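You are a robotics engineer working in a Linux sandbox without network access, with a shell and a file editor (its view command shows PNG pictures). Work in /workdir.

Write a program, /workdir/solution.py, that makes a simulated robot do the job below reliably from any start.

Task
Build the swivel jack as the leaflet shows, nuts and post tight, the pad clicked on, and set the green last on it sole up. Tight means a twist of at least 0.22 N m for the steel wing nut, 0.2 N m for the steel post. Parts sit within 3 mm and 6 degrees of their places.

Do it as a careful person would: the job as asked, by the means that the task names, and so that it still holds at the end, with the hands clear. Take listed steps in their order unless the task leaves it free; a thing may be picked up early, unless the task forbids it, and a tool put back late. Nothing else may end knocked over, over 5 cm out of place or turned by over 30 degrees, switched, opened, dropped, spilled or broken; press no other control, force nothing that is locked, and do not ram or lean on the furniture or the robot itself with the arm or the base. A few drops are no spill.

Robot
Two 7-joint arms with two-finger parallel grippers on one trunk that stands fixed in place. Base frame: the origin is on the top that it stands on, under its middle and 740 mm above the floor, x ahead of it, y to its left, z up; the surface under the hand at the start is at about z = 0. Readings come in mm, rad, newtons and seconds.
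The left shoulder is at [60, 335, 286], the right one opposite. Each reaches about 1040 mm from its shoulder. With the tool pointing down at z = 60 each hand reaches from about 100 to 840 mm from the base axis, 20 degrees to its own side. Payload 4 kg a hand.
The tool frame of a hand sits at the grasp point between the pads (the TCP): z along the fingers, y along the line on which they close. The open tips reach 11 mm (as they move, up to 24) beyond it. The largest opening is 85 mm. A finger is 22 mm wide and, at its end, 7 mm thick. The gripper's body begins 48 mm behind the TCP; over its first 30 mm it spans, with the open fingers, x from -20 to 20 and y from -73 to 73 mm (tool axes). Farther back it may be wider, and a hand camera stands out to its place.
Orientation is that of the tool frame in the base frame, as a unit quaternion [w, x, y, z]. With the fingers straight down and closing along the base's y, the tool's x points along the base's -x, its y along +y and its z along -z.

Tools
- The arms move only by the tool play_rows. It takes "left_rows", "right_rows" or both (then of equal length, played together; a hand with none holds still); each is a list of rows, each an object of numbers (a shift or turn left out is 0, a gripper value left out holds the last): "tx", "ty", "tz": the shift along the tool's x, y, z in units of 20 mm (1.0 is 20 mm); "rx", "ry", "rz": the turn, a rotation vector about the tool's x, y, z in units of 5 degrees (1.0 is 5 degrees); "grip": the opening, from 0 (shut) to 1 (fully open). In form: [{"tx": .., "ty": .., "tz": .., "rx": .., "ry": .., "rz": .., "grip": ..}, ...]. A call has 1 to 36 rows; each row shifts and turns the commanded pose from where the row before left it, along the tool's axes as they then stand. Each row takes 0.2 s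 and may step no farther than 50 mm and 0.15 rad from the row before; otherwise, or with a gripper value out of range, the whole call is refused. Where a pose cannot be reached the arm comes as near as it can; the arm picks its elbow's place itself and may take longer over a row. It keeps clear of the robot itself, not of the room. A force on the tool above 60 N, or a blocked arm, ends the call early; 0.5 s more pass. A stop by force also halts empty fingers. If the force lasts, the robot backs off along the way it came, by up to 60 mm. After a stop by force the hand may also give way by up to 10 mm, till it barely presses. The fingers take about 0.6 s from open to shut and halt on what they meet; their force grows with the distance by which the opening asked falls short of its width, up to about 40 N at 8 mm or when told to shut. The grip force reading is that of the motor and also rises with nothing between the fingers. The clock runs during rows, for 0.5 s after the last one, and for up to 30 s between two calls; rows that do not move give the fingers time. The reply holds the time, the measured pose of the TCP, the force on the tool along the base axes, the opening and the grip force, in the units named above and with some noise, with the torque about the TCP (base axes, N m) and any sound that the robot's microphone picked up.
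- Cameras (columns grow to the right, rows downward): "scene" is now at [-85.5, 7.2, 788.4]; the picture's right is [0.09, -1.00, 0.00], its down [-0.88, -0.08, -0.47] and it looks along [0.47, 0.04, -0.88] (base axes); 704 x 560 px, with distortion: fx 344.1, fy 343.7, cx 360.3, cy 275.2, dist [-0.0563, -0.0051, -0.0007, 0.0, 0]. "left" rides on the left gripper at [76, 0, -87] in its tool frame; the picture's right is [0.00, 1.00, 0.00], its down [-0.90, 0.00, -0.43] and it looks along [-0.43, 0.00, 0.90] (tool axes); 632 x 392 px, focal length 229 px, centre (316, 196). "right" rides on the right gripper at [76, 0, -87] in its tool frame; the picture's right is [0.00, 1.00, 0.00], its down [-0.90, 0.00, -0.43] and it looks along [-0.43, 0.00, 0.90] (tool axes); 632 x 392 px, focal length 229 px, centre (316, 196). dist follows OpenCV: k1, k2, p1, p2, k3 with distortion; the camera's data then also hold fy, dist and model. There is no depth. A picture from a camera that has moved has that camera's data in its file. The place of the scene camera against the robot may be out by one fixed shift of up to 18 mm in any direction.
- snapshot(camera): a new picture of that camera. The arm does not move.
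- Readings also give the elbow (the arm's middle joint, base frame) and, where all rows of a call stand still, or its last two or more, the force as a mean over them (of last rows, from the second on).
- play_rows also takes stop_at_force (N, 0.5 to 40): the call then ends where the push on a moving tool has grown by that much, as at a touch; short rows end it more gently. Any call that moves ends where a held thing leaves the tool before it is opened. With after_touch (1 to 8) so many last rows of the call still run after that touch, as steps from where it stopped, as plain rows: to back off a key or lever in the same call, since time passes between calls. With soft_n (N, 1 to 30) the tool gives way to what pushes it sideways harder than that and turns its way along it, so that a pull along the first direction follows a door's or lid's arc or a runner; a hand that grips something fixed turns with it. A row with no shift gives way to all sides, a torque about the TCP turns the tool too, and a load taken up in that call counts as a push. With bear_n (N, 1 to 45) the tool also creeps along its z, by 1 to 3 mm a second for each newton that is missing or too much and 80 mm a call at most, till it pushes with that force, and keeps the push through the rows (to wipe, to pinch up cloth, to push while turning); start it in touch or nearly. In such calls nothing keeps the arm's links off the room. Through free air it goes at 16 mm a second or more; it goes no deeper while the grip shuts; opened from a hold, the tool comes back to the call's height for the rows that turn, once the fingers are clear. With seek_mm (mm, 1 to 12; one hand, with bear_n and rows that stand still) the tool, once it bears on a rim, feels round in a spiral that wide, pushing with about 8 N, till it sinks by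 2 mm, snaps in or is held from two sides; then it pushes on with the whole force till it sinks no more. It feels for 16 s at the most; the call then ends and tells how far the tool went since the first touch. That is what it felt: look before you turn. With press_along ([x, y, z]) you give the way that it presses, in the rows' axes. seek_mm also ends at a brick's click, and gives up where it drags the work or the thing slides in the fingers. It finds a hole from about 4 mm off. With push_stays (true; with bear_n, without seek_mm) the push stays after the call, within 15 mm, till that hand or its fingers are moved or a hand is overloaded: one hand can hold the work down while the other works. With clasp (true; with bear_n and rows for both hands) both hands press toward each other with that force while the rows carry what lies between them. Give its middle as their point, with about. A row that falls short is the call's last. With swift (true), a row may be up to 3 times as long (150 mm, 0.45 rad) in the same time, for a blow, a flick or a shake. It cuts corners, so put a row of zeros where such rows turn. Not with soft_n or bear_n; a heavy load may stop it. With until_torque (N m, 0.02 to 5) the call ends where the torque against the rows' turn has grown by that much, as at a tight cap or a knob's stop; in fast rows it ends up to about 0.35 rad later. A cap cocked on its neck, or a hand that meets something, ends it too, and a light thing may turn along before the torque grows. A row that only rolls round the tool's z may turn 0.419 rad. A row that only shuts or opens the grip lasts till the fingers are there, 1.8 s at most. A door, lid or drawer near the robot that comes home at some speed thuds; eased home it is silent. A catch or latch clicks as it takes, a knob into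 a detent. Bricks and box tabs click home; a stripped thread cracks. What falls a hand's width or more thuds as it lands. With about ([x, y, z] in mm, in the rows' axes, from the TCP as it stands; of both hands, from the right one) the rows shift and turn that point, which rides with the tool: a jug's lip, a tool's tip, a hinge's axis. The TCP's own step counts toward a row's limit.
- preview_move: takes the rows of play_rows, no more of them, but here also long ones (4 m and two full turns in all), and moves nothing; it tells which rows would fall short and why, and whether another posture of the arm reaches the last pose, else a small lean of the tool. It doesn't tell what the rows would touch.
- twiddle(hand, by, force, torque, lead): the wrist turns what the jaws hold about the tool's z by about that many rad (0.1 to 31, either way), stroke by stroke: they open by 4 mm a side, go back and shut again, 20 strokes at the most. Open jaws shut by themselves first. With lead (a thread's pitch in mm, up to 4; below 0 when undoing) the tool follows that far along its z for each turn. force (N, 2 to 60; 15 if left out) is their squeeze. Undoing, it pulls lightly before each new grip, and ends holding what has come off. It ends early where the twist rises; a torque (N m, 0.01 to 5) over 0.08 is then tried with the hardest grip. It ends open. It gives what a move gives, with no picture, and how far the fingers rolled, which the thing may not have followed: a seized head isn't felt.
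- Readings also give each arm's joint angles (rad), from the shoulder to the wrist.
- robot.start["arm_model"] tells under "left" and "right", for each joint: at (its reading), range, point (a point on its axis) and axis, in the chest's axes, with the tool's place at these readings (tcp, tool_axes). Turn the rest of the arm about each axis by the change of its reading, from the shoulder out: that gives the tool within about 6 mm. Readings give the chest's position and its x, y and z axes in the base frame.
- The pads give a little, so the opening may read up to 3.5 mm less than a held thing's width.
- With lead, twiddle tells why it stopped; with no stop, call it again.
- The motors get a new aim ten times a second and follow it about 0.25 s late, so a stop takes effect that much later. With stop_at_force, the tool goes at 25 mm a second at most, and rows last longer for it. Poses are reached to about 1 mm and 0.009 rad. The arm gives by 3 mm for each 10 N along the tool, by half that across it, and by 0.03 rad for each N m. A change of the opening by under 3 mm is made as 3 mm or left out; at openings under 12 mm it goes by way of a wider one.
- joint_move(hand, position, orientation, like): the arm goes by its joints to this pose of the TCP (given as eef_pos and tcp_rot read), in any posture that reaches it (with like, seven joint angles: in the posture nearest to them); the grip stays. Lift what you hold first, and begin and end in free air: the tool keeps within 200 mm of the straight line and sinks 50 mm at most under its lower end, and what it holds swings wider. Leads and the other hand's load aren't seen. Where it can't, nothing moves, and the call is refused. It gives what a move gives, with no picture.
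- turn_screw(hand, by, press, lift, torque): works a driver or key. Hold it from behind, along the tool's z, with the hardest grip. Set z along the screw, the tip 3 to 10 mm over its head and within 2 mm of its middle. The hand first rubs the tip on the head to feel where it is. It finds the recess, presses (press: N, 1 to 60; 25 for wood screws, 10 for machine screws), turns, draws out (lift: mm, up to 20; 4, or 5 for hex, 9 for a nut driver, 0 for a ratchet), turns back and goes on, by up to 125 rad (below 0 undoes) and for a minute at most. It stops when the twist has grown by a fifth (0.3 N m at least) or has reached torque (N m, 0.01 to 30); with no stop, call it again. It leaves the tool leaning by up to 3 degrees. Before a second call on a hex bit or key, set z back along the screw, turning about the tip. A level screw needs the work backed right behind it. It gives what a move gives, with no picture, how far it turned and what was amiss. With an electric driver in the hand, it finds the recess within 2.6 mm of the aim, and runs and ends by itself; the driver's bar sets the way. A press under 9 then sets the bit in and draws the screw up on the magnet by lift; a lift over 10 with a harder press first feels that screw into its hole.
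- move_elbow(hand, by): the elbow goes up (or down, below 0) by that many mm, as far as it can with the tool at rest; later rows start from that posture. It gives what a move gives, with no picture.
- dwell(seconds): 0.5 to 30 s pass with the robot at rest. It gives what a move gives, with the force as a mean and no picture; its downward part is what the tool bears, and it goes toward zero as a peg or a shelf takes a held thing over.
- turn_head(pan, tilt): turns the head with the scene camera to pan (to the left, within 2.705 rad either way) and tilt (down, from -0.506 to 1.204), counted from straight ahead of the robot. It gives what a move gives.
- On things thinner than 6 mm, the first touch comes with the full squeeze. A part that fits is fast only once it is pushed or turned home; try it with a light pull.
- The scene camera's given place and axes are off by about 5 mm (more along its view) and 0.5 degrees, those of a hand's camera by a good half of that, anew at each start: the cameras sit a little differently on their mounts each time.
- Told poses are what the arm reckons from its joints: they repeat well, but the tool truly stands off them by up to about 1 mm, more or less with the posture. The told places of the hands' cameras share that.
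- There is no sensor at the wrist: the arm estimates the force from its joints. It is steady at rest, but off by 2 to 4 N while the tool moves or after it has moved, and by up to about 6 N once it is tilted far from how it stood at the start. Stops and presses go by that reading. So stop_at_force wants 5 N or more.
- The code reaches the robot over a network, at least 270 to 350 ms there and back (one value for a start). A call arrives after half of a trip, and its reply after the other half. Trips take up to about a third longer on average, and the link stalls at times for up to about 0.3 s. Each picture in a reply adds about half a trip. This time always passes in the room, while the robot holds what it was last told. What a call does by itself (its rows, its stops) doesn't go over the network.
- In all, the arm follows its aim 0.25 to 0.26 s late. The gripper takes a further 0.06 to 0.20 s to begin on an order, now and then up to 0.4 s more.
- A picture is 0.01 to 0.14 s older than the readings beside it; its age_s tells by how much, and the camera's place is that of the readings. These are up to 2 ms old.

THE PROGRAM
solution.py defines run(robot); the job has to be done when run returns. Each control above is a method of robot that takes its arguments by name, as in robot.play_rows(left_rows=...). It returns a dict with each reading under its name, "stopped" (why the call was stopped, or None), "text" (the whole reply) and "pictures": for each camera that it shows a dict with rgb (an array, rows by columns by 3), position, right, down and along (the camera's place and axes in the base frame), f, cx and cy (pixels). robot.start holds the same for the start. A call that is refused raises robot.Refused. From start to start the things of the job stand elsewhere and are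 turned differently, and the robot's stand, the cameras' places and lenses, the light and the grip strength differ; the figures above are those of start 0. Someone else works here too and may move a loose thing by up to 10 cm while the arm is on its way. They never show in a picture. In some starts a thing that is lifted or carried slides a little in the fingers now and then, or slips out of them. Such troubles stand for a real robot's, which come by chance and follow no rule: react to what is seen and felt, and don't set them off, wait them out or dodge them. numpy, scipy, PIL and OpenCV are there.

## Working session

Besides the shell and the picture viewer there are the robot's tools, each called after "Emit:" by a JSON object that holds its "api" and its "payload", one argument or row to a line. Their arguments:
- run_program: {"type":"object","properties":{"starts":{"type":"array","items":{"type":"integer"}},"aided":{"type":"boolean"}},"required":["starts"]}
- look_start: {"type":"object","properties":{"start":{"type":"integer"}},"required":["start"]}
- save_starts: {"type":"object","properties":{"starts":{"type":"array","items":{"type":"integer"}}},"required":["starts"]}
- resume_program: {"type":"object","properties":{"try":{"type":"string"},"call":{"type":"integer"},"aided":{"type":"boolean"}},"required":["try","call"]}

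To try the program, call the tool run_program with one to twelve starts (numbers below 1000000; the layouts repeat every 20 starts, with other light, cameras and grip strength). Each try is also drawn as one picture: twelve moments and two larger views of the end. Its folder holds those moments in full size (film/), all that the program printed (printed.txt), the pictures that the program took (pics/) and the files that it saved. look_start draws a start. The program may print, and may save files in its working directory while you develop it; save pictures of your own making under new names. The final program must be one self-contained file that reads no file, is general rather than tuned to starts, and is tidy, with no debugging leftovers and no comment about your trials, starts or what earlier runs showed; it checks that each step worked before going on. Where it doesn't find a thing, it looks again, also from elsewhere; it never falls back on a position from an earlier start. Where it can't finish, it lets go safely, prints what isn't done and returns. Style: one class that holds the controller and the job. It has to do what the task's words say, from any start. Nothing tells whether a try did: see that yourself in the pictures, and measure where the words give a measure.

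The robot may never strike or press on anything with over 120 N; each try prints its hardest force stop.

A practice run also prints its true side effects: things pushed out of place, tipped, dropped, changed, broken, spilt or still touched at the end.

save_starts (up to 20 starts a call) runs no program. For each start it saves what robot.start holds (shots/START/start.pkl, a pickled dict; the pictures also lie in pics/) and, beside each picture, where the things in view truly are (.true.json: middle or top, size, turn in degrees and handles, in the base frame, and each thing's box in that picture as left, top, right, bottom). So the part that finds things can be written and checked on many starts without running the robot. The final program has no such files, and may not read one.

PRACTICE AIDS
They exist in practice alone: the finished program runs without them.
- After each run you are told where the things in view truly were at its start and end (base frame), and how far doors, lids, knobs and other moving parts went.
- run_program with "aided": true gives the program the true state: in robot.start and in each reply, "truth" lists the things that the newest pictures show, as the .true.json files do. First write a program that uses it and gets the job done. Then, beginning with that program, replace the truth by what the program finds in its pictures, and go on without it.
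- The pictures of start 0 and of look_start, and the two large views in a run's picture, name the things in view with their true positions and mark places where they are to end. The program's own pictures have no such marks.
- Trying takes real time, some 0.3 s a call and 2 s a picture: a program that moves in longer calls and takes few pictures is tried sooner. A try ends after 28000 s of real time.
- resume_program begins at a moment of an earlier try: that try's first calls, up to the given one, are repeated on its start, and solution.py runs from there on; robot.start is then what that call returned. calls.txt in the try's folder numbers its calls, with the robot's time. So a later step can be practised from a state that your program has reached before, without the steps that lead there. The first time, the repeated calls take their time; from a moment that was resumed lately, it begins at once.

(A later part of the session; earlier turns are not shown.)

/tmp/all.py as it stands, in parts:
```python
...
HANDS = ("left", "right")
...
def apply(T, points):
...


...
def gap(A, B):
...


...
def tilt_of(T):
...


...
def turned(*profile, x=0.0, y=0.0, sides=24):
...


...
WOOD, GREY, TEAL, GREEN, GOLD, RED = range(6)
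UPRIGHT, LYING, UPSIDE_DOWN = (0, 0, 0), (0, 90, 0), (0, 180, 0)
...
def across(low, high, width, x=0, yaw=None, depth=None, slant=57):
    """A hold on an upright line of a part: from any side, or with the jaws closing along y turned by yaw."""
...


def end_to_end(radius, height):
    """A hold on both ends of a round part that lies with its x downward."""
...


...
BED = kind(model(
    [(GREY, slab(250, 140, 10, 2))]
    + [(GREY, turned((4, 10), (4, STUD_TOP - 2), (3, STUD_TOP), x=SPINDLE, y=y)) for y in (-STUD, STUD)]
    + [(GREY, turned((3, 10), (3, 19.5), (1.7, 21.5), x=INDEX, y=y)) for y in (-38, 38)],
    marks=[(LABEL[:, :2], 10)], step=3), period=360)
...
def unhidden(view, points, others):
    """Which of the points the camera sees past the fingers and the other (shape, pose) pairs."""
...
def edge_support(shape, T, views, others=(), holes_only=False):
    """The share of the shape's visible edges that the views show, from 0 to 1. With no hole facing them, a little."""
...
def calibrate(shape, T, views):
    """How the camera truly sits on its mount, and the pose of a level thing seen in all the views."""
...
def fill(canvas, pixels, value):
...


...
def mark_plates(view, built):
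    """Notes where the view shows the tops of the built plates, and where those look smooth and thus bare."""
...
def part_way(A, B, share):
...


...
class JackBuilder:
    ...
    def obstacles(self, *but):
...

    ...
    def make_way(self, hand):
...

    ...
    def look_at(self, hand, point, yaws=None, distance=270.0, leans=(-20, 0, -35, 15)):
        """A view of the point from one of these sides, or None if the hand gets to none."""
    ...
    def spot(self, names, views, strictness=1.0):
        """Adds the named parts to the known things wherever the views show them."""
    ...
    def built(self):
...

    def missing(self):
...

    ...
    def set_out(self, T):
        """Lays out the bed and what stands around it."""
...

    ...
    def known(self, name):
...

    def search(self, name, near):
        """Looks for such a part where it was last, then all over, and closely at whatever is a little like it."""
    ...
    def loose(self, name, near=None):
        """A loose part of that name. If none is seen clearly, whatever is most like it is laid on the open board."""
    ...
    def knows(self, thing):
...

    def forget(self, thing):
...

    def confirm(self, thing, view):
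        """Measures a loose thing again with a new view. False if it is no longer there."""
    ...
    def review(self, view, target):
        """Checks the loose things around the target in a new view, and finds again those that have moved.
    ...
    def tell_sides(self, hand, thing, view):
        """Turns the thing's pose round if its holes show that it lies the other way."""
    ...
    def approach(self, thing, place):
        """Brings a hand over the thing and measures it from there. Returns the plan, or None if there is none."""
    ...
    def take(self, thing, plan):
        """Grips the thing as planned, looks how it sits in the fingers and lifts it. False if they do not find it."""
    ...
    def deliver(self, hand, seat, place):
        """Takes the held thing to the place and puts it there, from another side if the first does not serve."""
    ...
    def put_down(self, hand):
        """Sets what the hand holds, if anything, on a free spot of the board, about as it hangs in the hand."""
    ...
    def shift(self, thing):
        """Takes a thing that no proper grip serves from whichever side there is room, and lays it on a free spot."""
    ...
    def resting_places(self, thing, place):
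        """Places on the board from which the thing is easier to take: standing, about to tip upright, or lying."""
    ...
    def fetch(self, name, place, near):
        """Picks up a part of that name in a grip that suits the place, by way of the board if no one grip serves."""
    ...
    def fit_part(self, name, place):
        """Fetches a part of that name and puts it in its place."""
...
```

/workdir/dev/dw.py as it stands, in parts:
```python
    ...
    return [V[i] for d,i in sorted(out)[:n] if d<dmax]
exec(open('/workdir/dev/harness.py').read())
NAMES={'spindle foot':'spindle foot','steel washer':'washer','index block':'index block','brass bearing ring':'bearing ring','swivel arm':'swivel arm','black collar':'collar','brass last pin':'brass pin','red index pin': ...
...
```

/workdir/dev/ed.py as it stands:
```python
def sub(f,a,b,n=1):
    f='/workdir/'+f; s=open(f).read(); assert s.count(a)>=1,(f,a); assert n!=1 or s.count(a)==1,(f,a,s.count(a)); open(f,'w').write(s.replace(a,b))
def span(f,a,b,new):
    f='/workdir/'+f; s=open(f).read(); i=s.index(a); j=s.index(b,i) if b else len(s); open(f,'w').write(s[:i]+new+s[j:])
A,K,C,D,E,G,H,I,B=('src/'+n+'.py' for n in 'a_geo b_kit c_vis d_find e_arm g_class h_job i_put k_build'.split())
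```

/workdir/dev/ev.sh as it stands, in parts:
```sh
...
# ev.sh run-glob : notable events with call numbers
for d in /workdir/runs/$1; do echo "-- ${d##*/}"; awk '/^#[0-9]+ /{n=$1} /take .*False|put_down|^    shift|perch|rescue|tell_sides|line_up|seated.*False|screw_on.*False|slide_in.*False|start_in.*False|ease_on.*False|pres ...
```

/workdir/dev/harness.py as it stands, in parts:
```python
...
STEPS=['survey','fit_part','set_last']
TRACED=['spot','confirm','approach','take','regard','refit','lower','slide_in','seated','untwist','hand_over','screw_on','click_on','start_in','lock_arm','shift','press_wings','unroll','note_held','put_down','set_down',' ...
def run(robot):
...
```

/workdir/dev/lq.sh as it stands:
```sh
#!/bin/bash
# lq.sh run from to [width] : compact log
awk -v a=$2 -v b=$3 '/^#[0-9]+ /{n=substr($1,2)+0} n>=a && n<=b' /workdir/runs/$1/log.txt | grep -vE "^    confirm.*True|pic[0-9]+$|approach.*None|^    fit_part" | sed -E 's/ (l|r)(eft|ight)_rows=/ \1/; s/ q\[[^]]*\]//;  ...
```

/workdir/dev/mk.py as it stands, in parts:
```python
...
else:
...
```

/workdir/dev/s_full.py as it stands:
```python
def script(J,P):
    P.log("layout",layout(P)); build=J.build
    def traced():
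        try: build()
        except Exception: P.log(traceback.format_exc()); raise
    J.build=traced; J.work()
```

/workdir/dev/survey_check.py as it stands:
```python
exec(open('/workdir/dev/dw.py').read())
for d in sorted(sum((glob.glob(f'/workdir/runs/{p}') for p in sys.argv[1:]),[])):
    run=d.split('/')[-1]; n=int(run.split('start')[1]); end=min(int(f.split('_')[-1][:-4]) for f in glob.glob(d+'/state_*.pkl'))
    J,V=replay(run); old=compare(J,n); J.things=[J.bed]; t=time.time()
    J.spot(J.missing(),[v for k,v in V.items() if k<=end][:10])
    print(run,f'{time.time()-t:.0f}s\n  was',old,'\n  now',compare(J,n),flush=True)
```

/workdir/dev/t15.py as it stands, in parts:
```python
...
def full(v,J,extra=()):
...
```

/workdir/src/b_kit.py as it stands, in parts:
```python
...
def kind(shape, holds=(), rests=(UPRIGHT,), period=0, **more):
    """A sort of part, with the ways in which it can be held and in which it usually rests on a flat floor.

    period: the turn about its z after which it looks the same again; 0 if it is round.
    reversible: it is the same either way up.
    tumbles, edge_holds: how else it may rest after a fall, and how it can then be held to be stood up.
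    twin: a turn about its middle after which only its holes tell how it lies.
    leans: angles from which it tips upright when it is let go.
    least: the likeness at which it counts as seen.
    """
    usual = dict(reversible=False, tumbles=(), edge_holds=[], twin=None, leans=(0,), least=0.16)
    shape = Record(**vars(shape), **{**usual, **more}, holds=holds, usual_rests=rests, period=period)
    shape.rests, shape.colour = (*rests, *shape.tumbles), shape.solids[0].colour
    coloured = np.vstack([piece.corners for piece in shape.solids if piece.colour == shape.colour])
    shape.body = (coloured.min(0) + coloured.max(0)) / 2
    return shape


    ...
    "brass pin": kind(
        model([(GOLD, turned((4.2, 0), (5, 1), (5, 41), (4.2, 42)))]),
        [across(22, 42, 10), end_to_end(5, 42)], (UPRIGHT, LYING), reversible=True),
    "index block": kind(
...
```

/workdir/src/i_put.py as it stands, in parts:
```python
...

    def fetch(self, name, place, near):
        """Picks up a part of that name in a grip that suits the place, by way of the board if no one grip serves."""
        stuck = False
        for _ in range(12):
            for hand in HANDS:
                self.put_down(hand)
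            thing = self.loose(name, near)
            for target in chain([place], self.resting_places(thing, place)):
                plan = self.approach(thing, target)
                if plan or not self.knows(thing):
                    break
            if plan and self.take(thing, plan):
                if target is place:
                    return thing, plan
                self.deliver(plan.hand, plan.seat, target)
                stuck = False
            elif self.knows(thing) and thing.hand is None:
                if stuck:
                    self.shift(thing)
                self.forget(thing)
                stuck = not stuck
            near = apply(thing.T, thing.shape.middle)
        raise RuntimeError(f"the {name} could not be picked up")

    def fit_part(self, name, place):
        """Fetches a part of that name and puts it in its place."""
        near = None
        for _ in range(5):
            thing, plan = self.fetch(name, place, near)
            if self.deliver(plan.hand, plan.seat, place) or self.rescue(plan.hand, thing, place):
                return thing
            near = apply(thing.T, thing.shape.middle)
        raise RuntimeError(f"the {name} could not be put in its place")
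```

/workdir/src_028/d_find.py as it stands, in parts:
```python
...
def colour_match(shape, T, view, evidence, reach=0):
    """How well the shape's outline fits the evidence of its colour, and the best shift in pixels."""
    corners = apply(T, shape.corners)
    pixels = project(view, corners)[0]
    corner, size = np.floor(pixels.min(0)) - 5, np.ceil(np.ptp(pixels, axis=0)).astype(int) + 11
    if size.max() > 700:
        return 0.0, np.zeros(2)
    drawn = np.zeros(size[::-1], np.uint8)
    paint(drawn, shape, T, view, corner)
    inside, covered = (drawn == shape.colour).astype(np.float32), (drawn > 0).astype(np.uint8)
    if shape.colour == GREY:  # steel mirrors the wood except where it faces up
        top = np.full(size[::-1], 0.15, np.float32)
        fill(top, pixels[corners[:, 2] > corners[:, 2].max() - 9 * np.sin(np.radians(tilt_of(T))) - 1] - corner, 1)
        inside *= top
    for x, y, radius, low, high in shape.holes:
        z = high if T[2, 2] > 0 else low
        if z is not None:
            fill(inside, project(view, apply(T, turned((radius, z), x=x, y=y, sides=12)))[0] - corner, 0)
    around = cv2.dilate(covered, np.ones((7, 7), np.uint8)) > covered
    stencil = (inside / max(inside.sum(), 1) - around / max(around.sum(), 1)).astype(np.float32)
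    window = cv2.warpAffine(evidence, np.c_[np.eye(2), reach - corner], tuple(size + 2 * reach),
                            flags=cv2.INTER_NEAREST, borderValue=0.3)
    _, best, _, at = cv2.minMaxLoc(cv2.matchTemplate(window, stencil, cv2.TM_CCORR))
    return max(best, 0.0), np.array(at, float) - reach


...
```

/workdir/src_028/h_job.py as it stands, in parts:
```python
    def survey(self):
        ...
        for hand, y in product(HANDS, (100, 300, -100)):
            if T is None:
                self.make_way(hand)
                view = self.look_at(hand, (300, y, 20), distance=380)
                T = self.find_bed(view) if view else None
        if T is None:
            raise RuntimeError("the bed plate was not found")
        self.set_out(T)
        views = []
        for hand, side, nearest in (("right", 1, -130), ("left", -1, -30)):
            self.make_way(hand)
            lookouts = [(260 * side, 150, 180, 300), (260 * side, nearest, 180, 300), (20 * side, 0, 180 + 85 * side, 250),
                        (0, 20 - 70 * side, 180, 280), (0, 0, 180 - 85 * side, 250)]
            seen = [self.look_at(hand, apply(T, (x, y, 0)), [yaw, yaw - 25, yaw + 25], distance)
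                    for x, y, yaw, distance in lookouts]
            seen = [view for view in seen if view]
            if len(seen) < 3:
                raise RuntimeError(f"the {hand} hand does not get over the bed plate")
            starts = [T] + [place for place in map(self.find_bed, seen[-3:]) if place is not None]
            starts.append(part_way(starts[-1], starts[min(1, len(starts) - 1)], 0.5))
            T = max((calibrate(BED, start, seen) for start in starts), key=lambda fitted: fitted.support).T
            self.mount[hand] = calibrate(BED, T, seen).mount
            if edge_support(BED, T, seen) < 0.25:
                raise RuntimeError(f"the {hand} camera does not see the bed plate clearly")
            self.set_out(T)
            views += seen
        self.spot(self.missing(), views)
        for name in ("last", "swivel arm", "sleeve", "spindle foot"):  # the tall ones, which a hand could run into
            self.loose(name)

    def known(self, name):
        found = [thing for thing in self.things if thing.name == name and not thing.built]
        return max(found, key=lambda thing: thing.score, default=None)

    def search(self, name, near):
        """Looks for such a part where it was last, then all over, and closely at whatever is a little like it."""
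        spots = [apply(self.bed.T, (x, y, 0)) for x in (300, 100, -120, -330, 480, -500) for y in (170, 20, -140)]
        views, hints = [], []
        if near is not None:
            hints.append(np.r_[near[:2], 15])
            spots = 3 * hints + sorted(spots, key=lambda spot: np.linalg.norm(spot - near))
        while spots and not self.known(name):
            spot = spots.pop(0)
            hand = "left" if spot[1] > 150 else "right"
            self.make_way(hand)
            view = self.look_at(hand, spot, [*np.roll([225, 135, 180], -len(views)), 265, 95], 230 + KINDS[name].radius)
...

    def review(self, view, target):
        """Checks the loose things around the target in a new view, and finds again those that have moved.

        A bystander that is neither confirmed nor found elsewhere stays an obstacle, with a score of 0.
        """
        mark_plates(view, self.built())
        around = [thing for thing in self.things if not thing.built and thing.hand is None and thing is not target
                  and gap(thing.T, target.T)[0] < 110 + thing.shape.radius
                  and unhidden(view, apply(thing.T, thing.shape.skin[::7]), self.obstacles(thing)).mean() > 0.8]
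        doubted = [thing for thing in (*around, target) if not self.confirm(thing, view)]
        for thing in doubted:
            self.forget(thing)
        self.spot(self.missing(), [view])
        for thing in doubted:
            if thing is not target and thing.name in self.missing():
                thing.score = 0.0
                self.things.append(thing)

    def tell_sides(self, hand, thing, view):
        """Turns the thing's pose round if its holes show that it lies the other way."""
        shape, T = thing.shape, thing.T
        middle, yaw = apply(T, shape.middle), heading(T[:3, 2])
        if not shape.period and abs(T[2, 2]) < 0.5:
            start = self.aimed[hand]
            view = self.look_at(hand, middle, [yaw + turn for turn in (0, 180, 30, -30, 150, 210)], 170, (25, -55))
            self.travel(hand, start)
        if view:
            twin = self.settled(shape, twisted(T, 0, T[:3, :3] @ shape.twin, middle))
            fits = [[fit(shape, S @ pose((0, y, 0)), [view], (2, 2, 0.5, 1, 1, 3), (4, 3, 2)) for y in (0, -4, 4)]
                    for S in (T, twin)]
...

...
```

```bash
cd /workdir && python3 - <<'EOF'
exec(open('/workdir/dev/ed.py').read())
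span(H,'        views = []\n        for hand, side, nearest','    def known(','''        views = []
        for hand in ("right", "left"):
            seen = self.look_around(hand)
            if len(seen) < 3:
                raise RuntimeError(f"the {hand} hand does not get over the bed plate")
            starts = [T] + [place for place in map(self.find_bed, seen[-3:]) if place is not None]
            starts.append(part_way(starts[-1], starts[min(1, len(starts) - 1)], 0.5))
            T = max((calibrate(BED, start, seen) for start in starts), key=lambda fitted: fitted.support).T
            self.mount[hand] = calibrate(BED, T, seen).mount
            if edge_support(BED, T, seen) < 0.25:
                raise RuntimeError(f"the {hand} camera does not see the bed plate clearly")
            self.set_out(T)
            views += seen
        self.take_stock(views)

    def look_around(self, hand, aside=0):
        """Views of this hand's half of the bench, the last three of them from over the bed."""
        side, nearest = (1, -130) if hand == "right" else (-1, -30)
        lookouts = [(260, 150, 0, 300), (380, 110, -70, 300), (340, nearest + 50, -55, 300), (260, nearest, 0, 300),
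                    (20, 0, 85, 250), (0, 20 - 70 * side, 0, 280), (0, 0, -85, 250)]
        self.make_way(hand)
        views = [self.look_at(hand, apply(self.bed.T, (side * (x + aside), y, 0)),
                              [180 + side * yaw + turn for turn in (0, -25, 25)], distance)
                 for x, y, yaw, distance in lookouts]
        return [view for view in views if view]

    def take_stock(self, views):
        """Sorts out afresh which loose part is which, and makes sure of the tall ones that a hand could run into."""
        self.things = self.built()
        for view in views:
            mark_plates(view, self.things)
        self.spot(self.missing(), views)
        for name in ("last", "swivel arm", "sleeve", "spindle foot"):
            if name in self.missing():
                self.search(name, None)

''')
span(H,'    def review(','    def tell_sides(','''    def review(self, view, target):
        """Checks the target and the loose things around it in a new view, and finds again those that have moved.

        A bystander that is neither confirmed nor found elsewhere stays an obstacle, with a score of 0.
        """
        mark_plates(view, self.built())
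        around = [thing for thing in self.things if not thing.built and thing.hand is None and thing is not target
                  and gap(thing.T, target.T)[0] < 110 + thing.shape.radius
                  and unhidden(view, apply(thing.T, thing.shape.skin[::7]), self.obstacles(thing)).mean() > 0.8]
        for thing in around:
            if not self.confirm(thing, view):
                thing.score = 0.0
        if not self.confirm(target, view):
            self.forget(target)
        self.spot(self.missing(), [view])

''')
span(I,'    def fetch(','    def fit_part(','''    def fetch(self, name, place, near):
        """Picks up a part of that name in a grip that suits the place, by way of the board if no one grip serves."""
        stuck, misses = False, 0
        for attempt in range(16):
            for hand in HANDS:
                self.put_down(hand)
            if misses == 3:  # another part may have been taken for it
                self.take_stock([view for hand in HANDS for view in self.look_around(hand, -3 * attempt)])
                misses = 0
            thing = self.loose(name, near)
            for target in chain([place], self.resting_places(thing, place)):
                plan = self.approach(thing, target)
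                if plan or not self.knows(thing):
                    break
            if plan and self.take(thing, plan):
                if target is place:
                    return thing, plan
                self.deliver(plan.hand, plan.seat, target)
                stuck, misses = False, 0
            else:
                misses += 1
                if self.knows(thing) and thing.hand is None:
                    if stuck:
                        self.shift(thing)
                    self.forget(thing)
                    stuck = not stuck
            near = apply(thing.T, thing.shape.middle)
        raise RuntimeError(f"the {name} could not be picked up")

''')
sub(D,'''    if shape.colour == GREY:  # steel mirrors the wood except where it faces up
        top = np.full(size[::-1], 0.15, np.float32)
        fill(top, pixels[corners[:, 2] > corners[:, 2].max() - 9 * np.sin(np.radians(tilt_of(T))) - 1] - corner, 1)
        inside *= top
''','''    if shape.plain:
        top, depth = np.full(size[::-1], 0.15, np.float32), shape.plain + 9 * np.sin(np.radians(tilt_of(T)))
        fill(top, pixels[corners[:, 2] > corners[:, 2].max() - depth] - corner, 1)
        inside *= top
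''')
sub(K,'''    least: the likeness at which it counts as seen.
    """
    usual = dict(reversible=False, tumbles=(), edge_holds=[], twin=None, leans=(0,), least=0.16)
    shape = Record(**vars(shape), **{**usual, **more}, holds=holds, usual_rests=rests, period=period)
    shape.rests, shape.colour = (*rests, *shape.tumbles), shape.solids[0].colour
''','''    least: the likeness at which it counts as seen.
    plain: how far under its top its colour shows, if not all over. Steel mirrors the wood except where it faces up.
    """
    colour = shape.solids[0].colour
    usual = dict(reversible=False, tumbles=(), edge_holds=[], twin=None, leans=(0,), least=0.16, plain=colour == GREY)
    shape = Record(**vars(shape), **{**usual, **more}, colour=colour, holds=holds, usual_rests=rests, period=period)
    shape.rests = *rests, *shape.tumbles
''')
sub(K,'''turned((4.2, 0), (5, 1), (5, 41), (4.2, 42)))]),
        [across(22, 42, 10), end_to_end(5, 42)], (UPRIGHT, LYING), reversible=True),''','''turned((4.2, 0), (5, 1), (5.02, 21), (5, 41), (4.2, 42)))]),
        [across(22, 42, 10), end_to_end(5, 42)], (UPRIGHT, LYING), reversible=True, plain=22),''')
sub('dev/harness.py',"'press_hub']","'press_hub','take_stock']")
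sub('dev/survey_check.py',"J.spot(J.missing(),[v for k,v in V.items() if k<=end][:10])","S=[v for k,v in V.items() if k<=end][:10 if int(run[:3])<31 else 14]\n    for v in S: mark_plates(v,J.built())\n    J.spot(J.missing(),S)")
EOF
sed -i 's/press_hub.\*False/press_hub.*False|take_stock/' dev/ev.sh
(python3 dev/survey_check.py '030_start8[0-4]' > /tmp/s1.txt 2>&1 &) ; python3 dev/survey_check.py '030_start8[5-9]' > /tmp/s2.txt 2>&1; sleep 20; cat /tmp/s1.txt /tmp/s2.txt
```

```text
Still running in the background as job /tmp/bash_jobs.1000/29d6447da7f9 (pid 5633).
```

```bash
cat /tmp/s1.txt /tmp/s2.txt; cat /tmp/bash_jobs.1000/29d6447da7f9/stderr
```

```text
030_start80 40s
  was ['washer d0.6 tilt 0/0 s0.21', 'index block d2.6 tilt 10/0 s0.29', 'brass pin d1.0 tilt 0/0 s0.22'] 
  now ['washer d0.5 tilt 0/0 s0.20', 'index block d2.6 tilt 10/0 s0.29', 'long toe sleeve MISSING [491.0, -234.0, 29.0]']
030_start81 30s
  was ['washer d0.9 tilt 0/0 s0.24', 'wing nut d1.4 tilt 90/90 s0.23'] 
  now ['wing nut d1.4 tilt 90/90 s0.23']
030_start82 32s
  was ['brass last pin MISSING [488.0, -77.0, 33.0]'] 
  now []
030_start83 39s
  was ['index block d0.9 tilt 21/13 s0.19', 'brass last pin MISSING [488.0, -77.0, 33.0]'] 
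  now ['index block d0.9 tilt 21/13 s0.19']
030_start84 477s
  was ['black collar MISSING [273.0, -222.0, 16.0]', 'brass last pin MISSING [438.0, -27.0, 33.0]'] 
  now ['black collar MISSING [273.0, -222.0, 16.0]']
030_start85 35s
  was ['brass last pin MISSING [438.0, -27.0, 33.0]', 'toe saddle MISSING [441.0, -272.0, 16.0]'] 
  now ['toe saddle MISSING [441.0, -272.0, 16.0]']
030_start86 54s
  was ['brass bearing ring MISSING [119.0, -194.0, 4.0]'] 
  now ['brass bearing ring MISSING [119.0, -194.0, 4.0]']
030_start87 39s
  was ['washer d3.4 tilt 18/0 s0.32', 'index block d6.5 tilt 25/17 s0.20'] 
  now ['washer d3.4 tilt 18/0 s0.32', 'index block d6.5 tilt 25/17 s0.20']
030_start88 33s
  was ['sleeve d184.6 tilt 90/0 s0.19', 'post d289.0 tilt 0/0 s0.47'] 
  now ['index block d1.1 tilt 0/0 s0.24', 'sleeve d184.6 tilt 90/0 s0.19', 'post d289.0 tilt 0/0 s0.47']
bash: line 314:  5639 Killed                     python3 dev/survey_check.py '030_start8[5-9]' > /tmp/s2.txt 2>&1
```

```bash
cd /workdir && sed -i 's/least=0.16, plain=colour == GREY)/least=0.16,\n                 plain=int(colour == GREY))/' src/b_kit.py; dev/lq.sh 030_start81 360 398 170 | grep -vE "refit_bed"; for r in runs/030_*; do awk -v r=$r '/===== fit_part bearing ring/{on=1} /===== fit_part swivel arm/{on=0} on && /lower h=|bear_n/{l=$0; gsub(/\[[^]]*\]/,"",l); gsub(/ +/," ",l); s=s" | "substr(l,1,20)} END{print r, s}' $r/log.txt; done
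```

```text
#360 t790 r5 p[416.4,210.5,101.6] F[-0.3,-1.4,-0.2] Mz-0.05 w85.2 
 approach <swivel arm [419.1 146.1 12. 92.9] s0.47> . -> <plan right c2.3 at[415.9 210. 37.1] lean0 slant0 open53.5> 
#363 t795 r14 sf=9 p[415.9,209.7,36.6] F[0.3,-1.6,-0.4] Mz0.11 w53.2 
#364 t797 r1 p[415.7,209.7,37.2] F[0.6,-1.4,-0.7] Mz0.13 w36.0 
 held swivel arm w36.0 in_hand [-2.9 -0.5 -26.1] seems [-0.2 0. 0.5] turn 0.3
#366 t800 r8 sf=14 p[416.2,210.0,77.0] F[-0.5,-1.0,-7.9] Mz-0.1 w36.0 
 take -> True 
#368 t809 r36 p[265.6,217.8,140.7] F[0.6,-2.3,-6.9] Mz0.06 w36.0 
#369 t810 r3 p[251.6,218.8,141.2] F[0.5,-2.0,-6.3] Mz0.01 w36.0 
 regard swivel arm still [0. 0.7 0.7] turn -0.3 sup 0.51
 refit spindle foot [0.1 -0.2 -0. ] sup0.46
#371 t812 r3 p[251.7,219.4,107.9] F[0.1,-2.2,-4.9] Mz0.1 w36.0 
#372 t816 r12 sf=8 p[251.5,219.3,85.9] F[0.3,-2.8,-5.2] Mz0.15 w36.0 r12 FORCE
 lower h=11.1 of 31 off(tool) [0.1 -0.2]
 ease_on right . [251.7 219.3 74.8 -127.1 -126.9 -0.6] -> False 
#373 t819 r10 sf=14 p[252.0,219.3,132.6] F[1.4,-2.5,-6.4] Mz-0.18 w36.0 
 shun right [251.7 219.3 74.8 -127.1 -126.9 -0.6] -> None 
#375 t820 r1 p[251.6,218.6,142.3] F[0.8,-1.6,-6.7] Mz-0.02 w36.0 
 regard swivel arm SLID [-8.7 0.6 4.6] turn 12.1 sup 0.52
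 refit spindle foot [0. 0. -0.] sup0.47
#377 t823 r3 p[250.9,223.7,111.3] F[0.3,-1.4,-5.6] Mz0.08 w36.0 
#378 t826 r12 sf=8 p[251.1,223.0,84.1] F[0.9,-0.1,-4.2] Mz0.09 w36.0 r12 FORCE
 lower h=6.8 of 31 off(tool) [-1.5 0.1]
 ease_on right . [251. 223.2 77.3 121.4 121.1 -12.2] -> False 
#379 t829 r10 sf=14 p[250.7,223.3,130.7] F[0.3,-2.4,-7.2] Mz-0.1 w36.0 
 shun right [251. 223.2 77.3 121.4 121.1 -12.2] -> None 
#381 t830 r1 p[251.2,223.8,144.7] F[0.1,-2.1,-6.7] Mz0.13 w36.0 
 regard swivel arm SLID [1.4 -0. -3.4] turn -2.8 sup 0.17
 refit spindle foot [-0.2 -0.1 -0. ] sup0.46
#383 t833 r3 p[251.4,222.1,109.8] F[-0.1,-2.0,-5.2] Mz0.09 w36.0 
#384 t836 r12 sf=8 p[250.0,222.5,83.8] F[0.7,0.0,-4.9] Mz-0.01 w36.0 r12 FORCE
 lower h=7.9 of 31 off(tool) [-1.2 -0.8]
 ease_on right . [250.8 222.3 75.9 122.2 121.8 -10.8] -> False 
#385 t839 r10 sf=14 p[250.4,222.3,129.8] F[0.3,-1.7,-6.8] Mz-0.03 w36.0 
 shun right [250.8 222.3 75.9 122.2 121.8 -10.8] -> None 
#387 t841 r1 p[250.2,221.7,142.4] F[0.9,-2.3,-6.6] Mz-0.18 w36.0 
 regard swivel arm SLID [-5.4 0.4 4.7] turn 8.0 sup 0.53
 refit spindle foot [0. 0. -0.] sup0.43
#389 t843 r3 p[250.1,226.3,112.5] F[-0.3,-2.4,-4.7] Mz-0.06 w36.0 
#390 t846 r13 sf=8 p[250.8,224.9,78.3] F[-1.6,-2.5,-2.9] Mz0.28 w36.0 
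 lower h=0.4 of 31 off(tool) [-0.7 0.1]
 ease_on right . [250.7 225.5 77.9 117.9 117.3 -18.7] -> True 
#391 t848 r1 p[251.3,224.9,77.1] F[-0.7,-2.1,-0.9] Mz0.13 w45.6 
#392 t849 r4 p[250.6,224.2,152.9] F[-1.4,-2.0,-0.8] Mz0.08 w45.6 
#393 t851 r1 p[250.9,224.3,153.1] F[-1.5,-2.1,-0.6] Mz0.07 w20.4 
#394 t853 r6 p[252.1,287.2,119.5] F[0.8,-0.9,-0.7] Mz0.12 w20.4 
#395 t856 r13 sf=12 p[250.7,287.3,87.9] F[0.5,-2.6,5.1] Mz0.09 w20.4 
 lower h=0.1 of 28 off(tool) [0.1 -0.3]
#396 t858 r5 p[251.5,286.8,148.8] F[-0.1,-1.5,-1.6] Mz-0.15 w20.4 
#397 t860 r1 p[251.6,287.1,147.6] F[0.0,-1.4,-1.2] Mz-0.09 w85.2 
 refit swivel arm [-0. -0.4 0. ] sup0.48
 seated <swivel arm [250.8 282.7 49.9 -89.8] s0.47> right [251. 283.2 49.7 -89.9] -> True 
 press_hub <swivel arm [250.8 282.7 49.9 -89.8] s0.47> right [251. 283.2 49.7 -89.9] -> True 
===== fit_part swivel arm done at call 398 t 860.0
runs/030_start80  |  lower h=-0.0 of 31  |  lower h=0.0 of 28 o
runs/030_start81  |  lower h=11.1 of 31  |  lower h=6.8 of 31 o |  lower h=7.9 of 31 o |  lower h=0.4 of 31 o |  lower h=0.1 of 28 o
runs/030_start82  |  lower h=1.6 of 31 o |  lower h=0.1 of 28 o
runs/030_start83  |  lower h=0.3 of 31 o |  lower h=-0.1 of 28 
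runs/030_start84  |  lower h=0.7 of 31 o |  lower h=0.2 of 28 o
runs/030_start85  |  lower h=-0.4 of 31  |  lower h=-0.2 of 28 
runs/030_start86  |  lower h=3.9 of 31 o |  lower h=0.2 of 28 o
runs/030_start87  |  lower h=0.6 of 31 o |  lower h=-0.4 of 28 
runs/030_start88  |  lower h=0.8 of 31 o |  lower h=-0.3 of 28 
runs/030_start89  |  lower h=0.2 of 31 o |  lower h=-0.4 of 28 
```

```bash
cd /workdir && dev/lq.sh 030_start87 34 62 190 | grep -vE "refit_bed"; echo; dev/lq.sh 030_start89 478 512 190 | grep -vE "refit_bed"
```

```text
 spot -> None <last [423.4 480.5 12.1 93.3] s0.45> <saddle [484.9 -265.1 12.1 2.6] s0.48> <swivel arm [479.4 218.3 12.1 0. 0.1 -96.5] s0.42> <spindle foot [301.6 307.9 12. 89.9] s0.39> <pad 
 survey -> None 
===== survey done at call 34 t 56.5
#36 t86 l16 p[262.8,561.0,123.5] F[0.4,1.1,-0.8] Mz0.15 w85.0 
 tell_sides left <index block [288.9 540. 28.4 -58.6 49.4 44.3] s0.11> . -> None 
#39 t93 l5 p[297.9,544.8,118.2] F[-0.9,1.6,0.5] Mz-0.09 w85.0 
 approach <index block [288.5 540.2 18.5 -47.4 57.9 57.6] s0.23> . -> <plan left c8.4 at[291.9 543.4 46.9] lean90 slant26 open44> 
#42 t99 l18 sf=9 p[292.9,543.6,46.8] F[0.7,1.5,0.5] Mz0.17 w44.9 
#43 t101 l1 p[292.9,543.7,47.1] F[0.8,1.5,0.3] Mz0.16 w0.0 
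#44 t102 l1 p[292.9,543.7,47.0] F[0.7,1.5,0.4] Mz0.16 w44.5 
 shun left [291.9 543.4 46.9 -156.3 19.5 20.9] -> None 
#45 t104 l3 p[292.6,543.3,107.9] F[-0.7,2.0,-0.4] Mz-0.23 w44.5 
 take -> False 
#47 t107 l12 p[287.5,547.8,201.5] F[-1.5,1.0,0.1] Mz-0.09 w85.0 
 spot -> None <index block [292.9 616.5 0. 79.4] s0.47>
#50 t111 l7 p[292.8,616.4,90.2] F[-0.5,0.4,1.6] Mz-0.05 w85.0 
 approach <index block [293.3 615.9 0. 79.4] s0.41> . -> <plan left.4 at[293.3 615.9 26. ] lean0 slant0 open42> 
#53 t116 l14 sf=9 p[293.1,616.0,25.9] F[-0.8,-1.3,0.7] Mz0.2 w42.5 
#54 t117 l1 p[293.1,616.2,26.3] F[-0.5,-1.0,1.0] Mz0.2 w24.2 
 held index block w24.2 in_hand [0.9 0.2 12.7] seems [1.2 -0. -1.3] turn 1.0
#56 t120 l8 sf=14 p[293.2,615.9,66.3] F[1.3,1.6,-0.6] Mz-0.17 w24.2 
 take -> True 
#58 t125 l15 p[301.7,96.3,98.2] F[-1.8,-0.7,0.8] Mz0.05 w24.2 
 regard index block still [-0.5 -0.1 0.4] turn -0.3 sup 0.51
#60 t127 l3 p[300.6,96.2,64.8] F[-1.7,0.3,-0.9] Mz-0.06 w24.2 
#61 t130 l8 sf=9 p[299.9,95.9,50.1] F[-1.8,-1.2,0.1] Mz0.2 w24.2 r8 FORCE
 lower h=0.2 of 12 off(tool) [0.3 -0.1]
 slide_in left . [299.6 95.8 49.9 180. 0.1 -0.6] -> True 
#62 t132 l1 p[299.2,94.6,50.4] F[-1.4,-0.1,1.1] Mz0.11 w33.1 

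#478 t999 c1 move_elbow hand=right by=94.4697479945678 p[250.7,46.0,175.5] F[-0.7,2.5,-0.6] Mz-0.13 w0.0 
#480 t1005 r21 p[334.7,-639.1,289.0] F[0.3,2.2,0.8] Mz-0.18 w0.0 
#482 t1012 l24 p[252.6,-344.0,102.5] F[-0.1,0.2,-0.7] Mz-0.06 w85.3 
#486 t1017 l12 p[253.8,-342.9,101.7] F[-0.8,-0.4,-0.8] Mz-0.01 w85.3 
#489 t1021 l12 p[253.2,-344.1,102.1] F[-0.6,-0.4,0.0] Mz-0.22 w85.3 
 pinpoint moved [0. -0. -0.] share(tool) [0.6 -0.4 -0. ] sup0.49
 approach <post [254.7 -344. 12. 0.4] s0.47> . -> <plan left c1.9 at[254.7 -344.7 37.9] lean0 slant0 open43.4> 
#490 t1025 l14 sf=9 p[254.2,-344.5,37.1] F[0.0,0.5,0.4] Mz0.17 w43.3 
#491 t1026 l1 p[254.4,-344.6,37.6] F[0.0,0.7,0.4] Mz0.14 w25.6 
 held post w25.6 in_hand [0.1 -0.2 11.1] seems [0.5 -0. 0.6] turn -0.7
#493 t1030 l8 sf=14 p[253.6,-344.1,76.1] F[0.6,-0.2,-2.4] Mz-0.15 w25.6 
 take -> True 
#494 t1032 l5 p[254.2,-344.5,76.9] F[-1.4,-1.0,-0.5] Mz-0.07 w25.6 
 unroll left -> True 
 shun left [250.2 133.1 97. 166.2 69. 0. ] -> None 
 shun left [250.1 133.1 97. 178.4 23.6 0. ] -> None 
 shun left [250.3 133.2 97. 142.7 109.7 0. ] -> None 
 rescue left <post [254.7 -344. 12. 0.4] s0.47> . -> False 
#496 t1037 l9 p[415.3,2.8,61.3] F[-0.6,-0.8,-1.7] Mz-0.03 w25.6 
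#497 t1040 l10 sf=7 p[415.1,2.4,37.8] F[-1.5,-0.2,1.0] Mz0.05 w25.6 r8 FORCE
#498 t1042 l1 p[415.1,3.4,37.6] F[-0.6,-0.7,0.3] Mz0.08 w34.9 
#499 t1043 l3 p[415.8,3.4,98.1] F[-1.1,-0.5,-0.7] Mz-0.06 w34.9 
 put_down left -> None 
#501 t1051 l15 p[336.2,639.4,290.3] F[0.1,-0.6,0.5] Mz-0.08 w34.9 
#502 t1053 move_elbow hand=left by=11.810554319662714 p[336.1,639.5,290.0] F[0.1,-0.6,0.2] Mz-0.06 w34.9 
#504 t1057 r15 p[414.7,3.5,102.2] F[0.2,1.4,-0.2] Mz-0.18 w85.3 
#507 t1062 r2 p[415.5,1.0,102.6] F[-0.8,1.6,-0.2] Mz0.03 w85.3 
#511 t1068 r12 p[416.5,1.8,101.8] F[0.2,0.9,0.2] Mz-0.17 w85.3 
```

```bash
cd /workdir && python3 dev/mk.py dev/s_full.py; timeout 550 python3 dev/fake.py /workdir/states/state_1.pkl 1 | tail -4; rm -rf runs/02[4589]_*/pics
```

```text
layout 1
missing ['brass pin']
adding brass pin
The jack is built and the last sits on it. The pad was pressed but not heard to snap.
```

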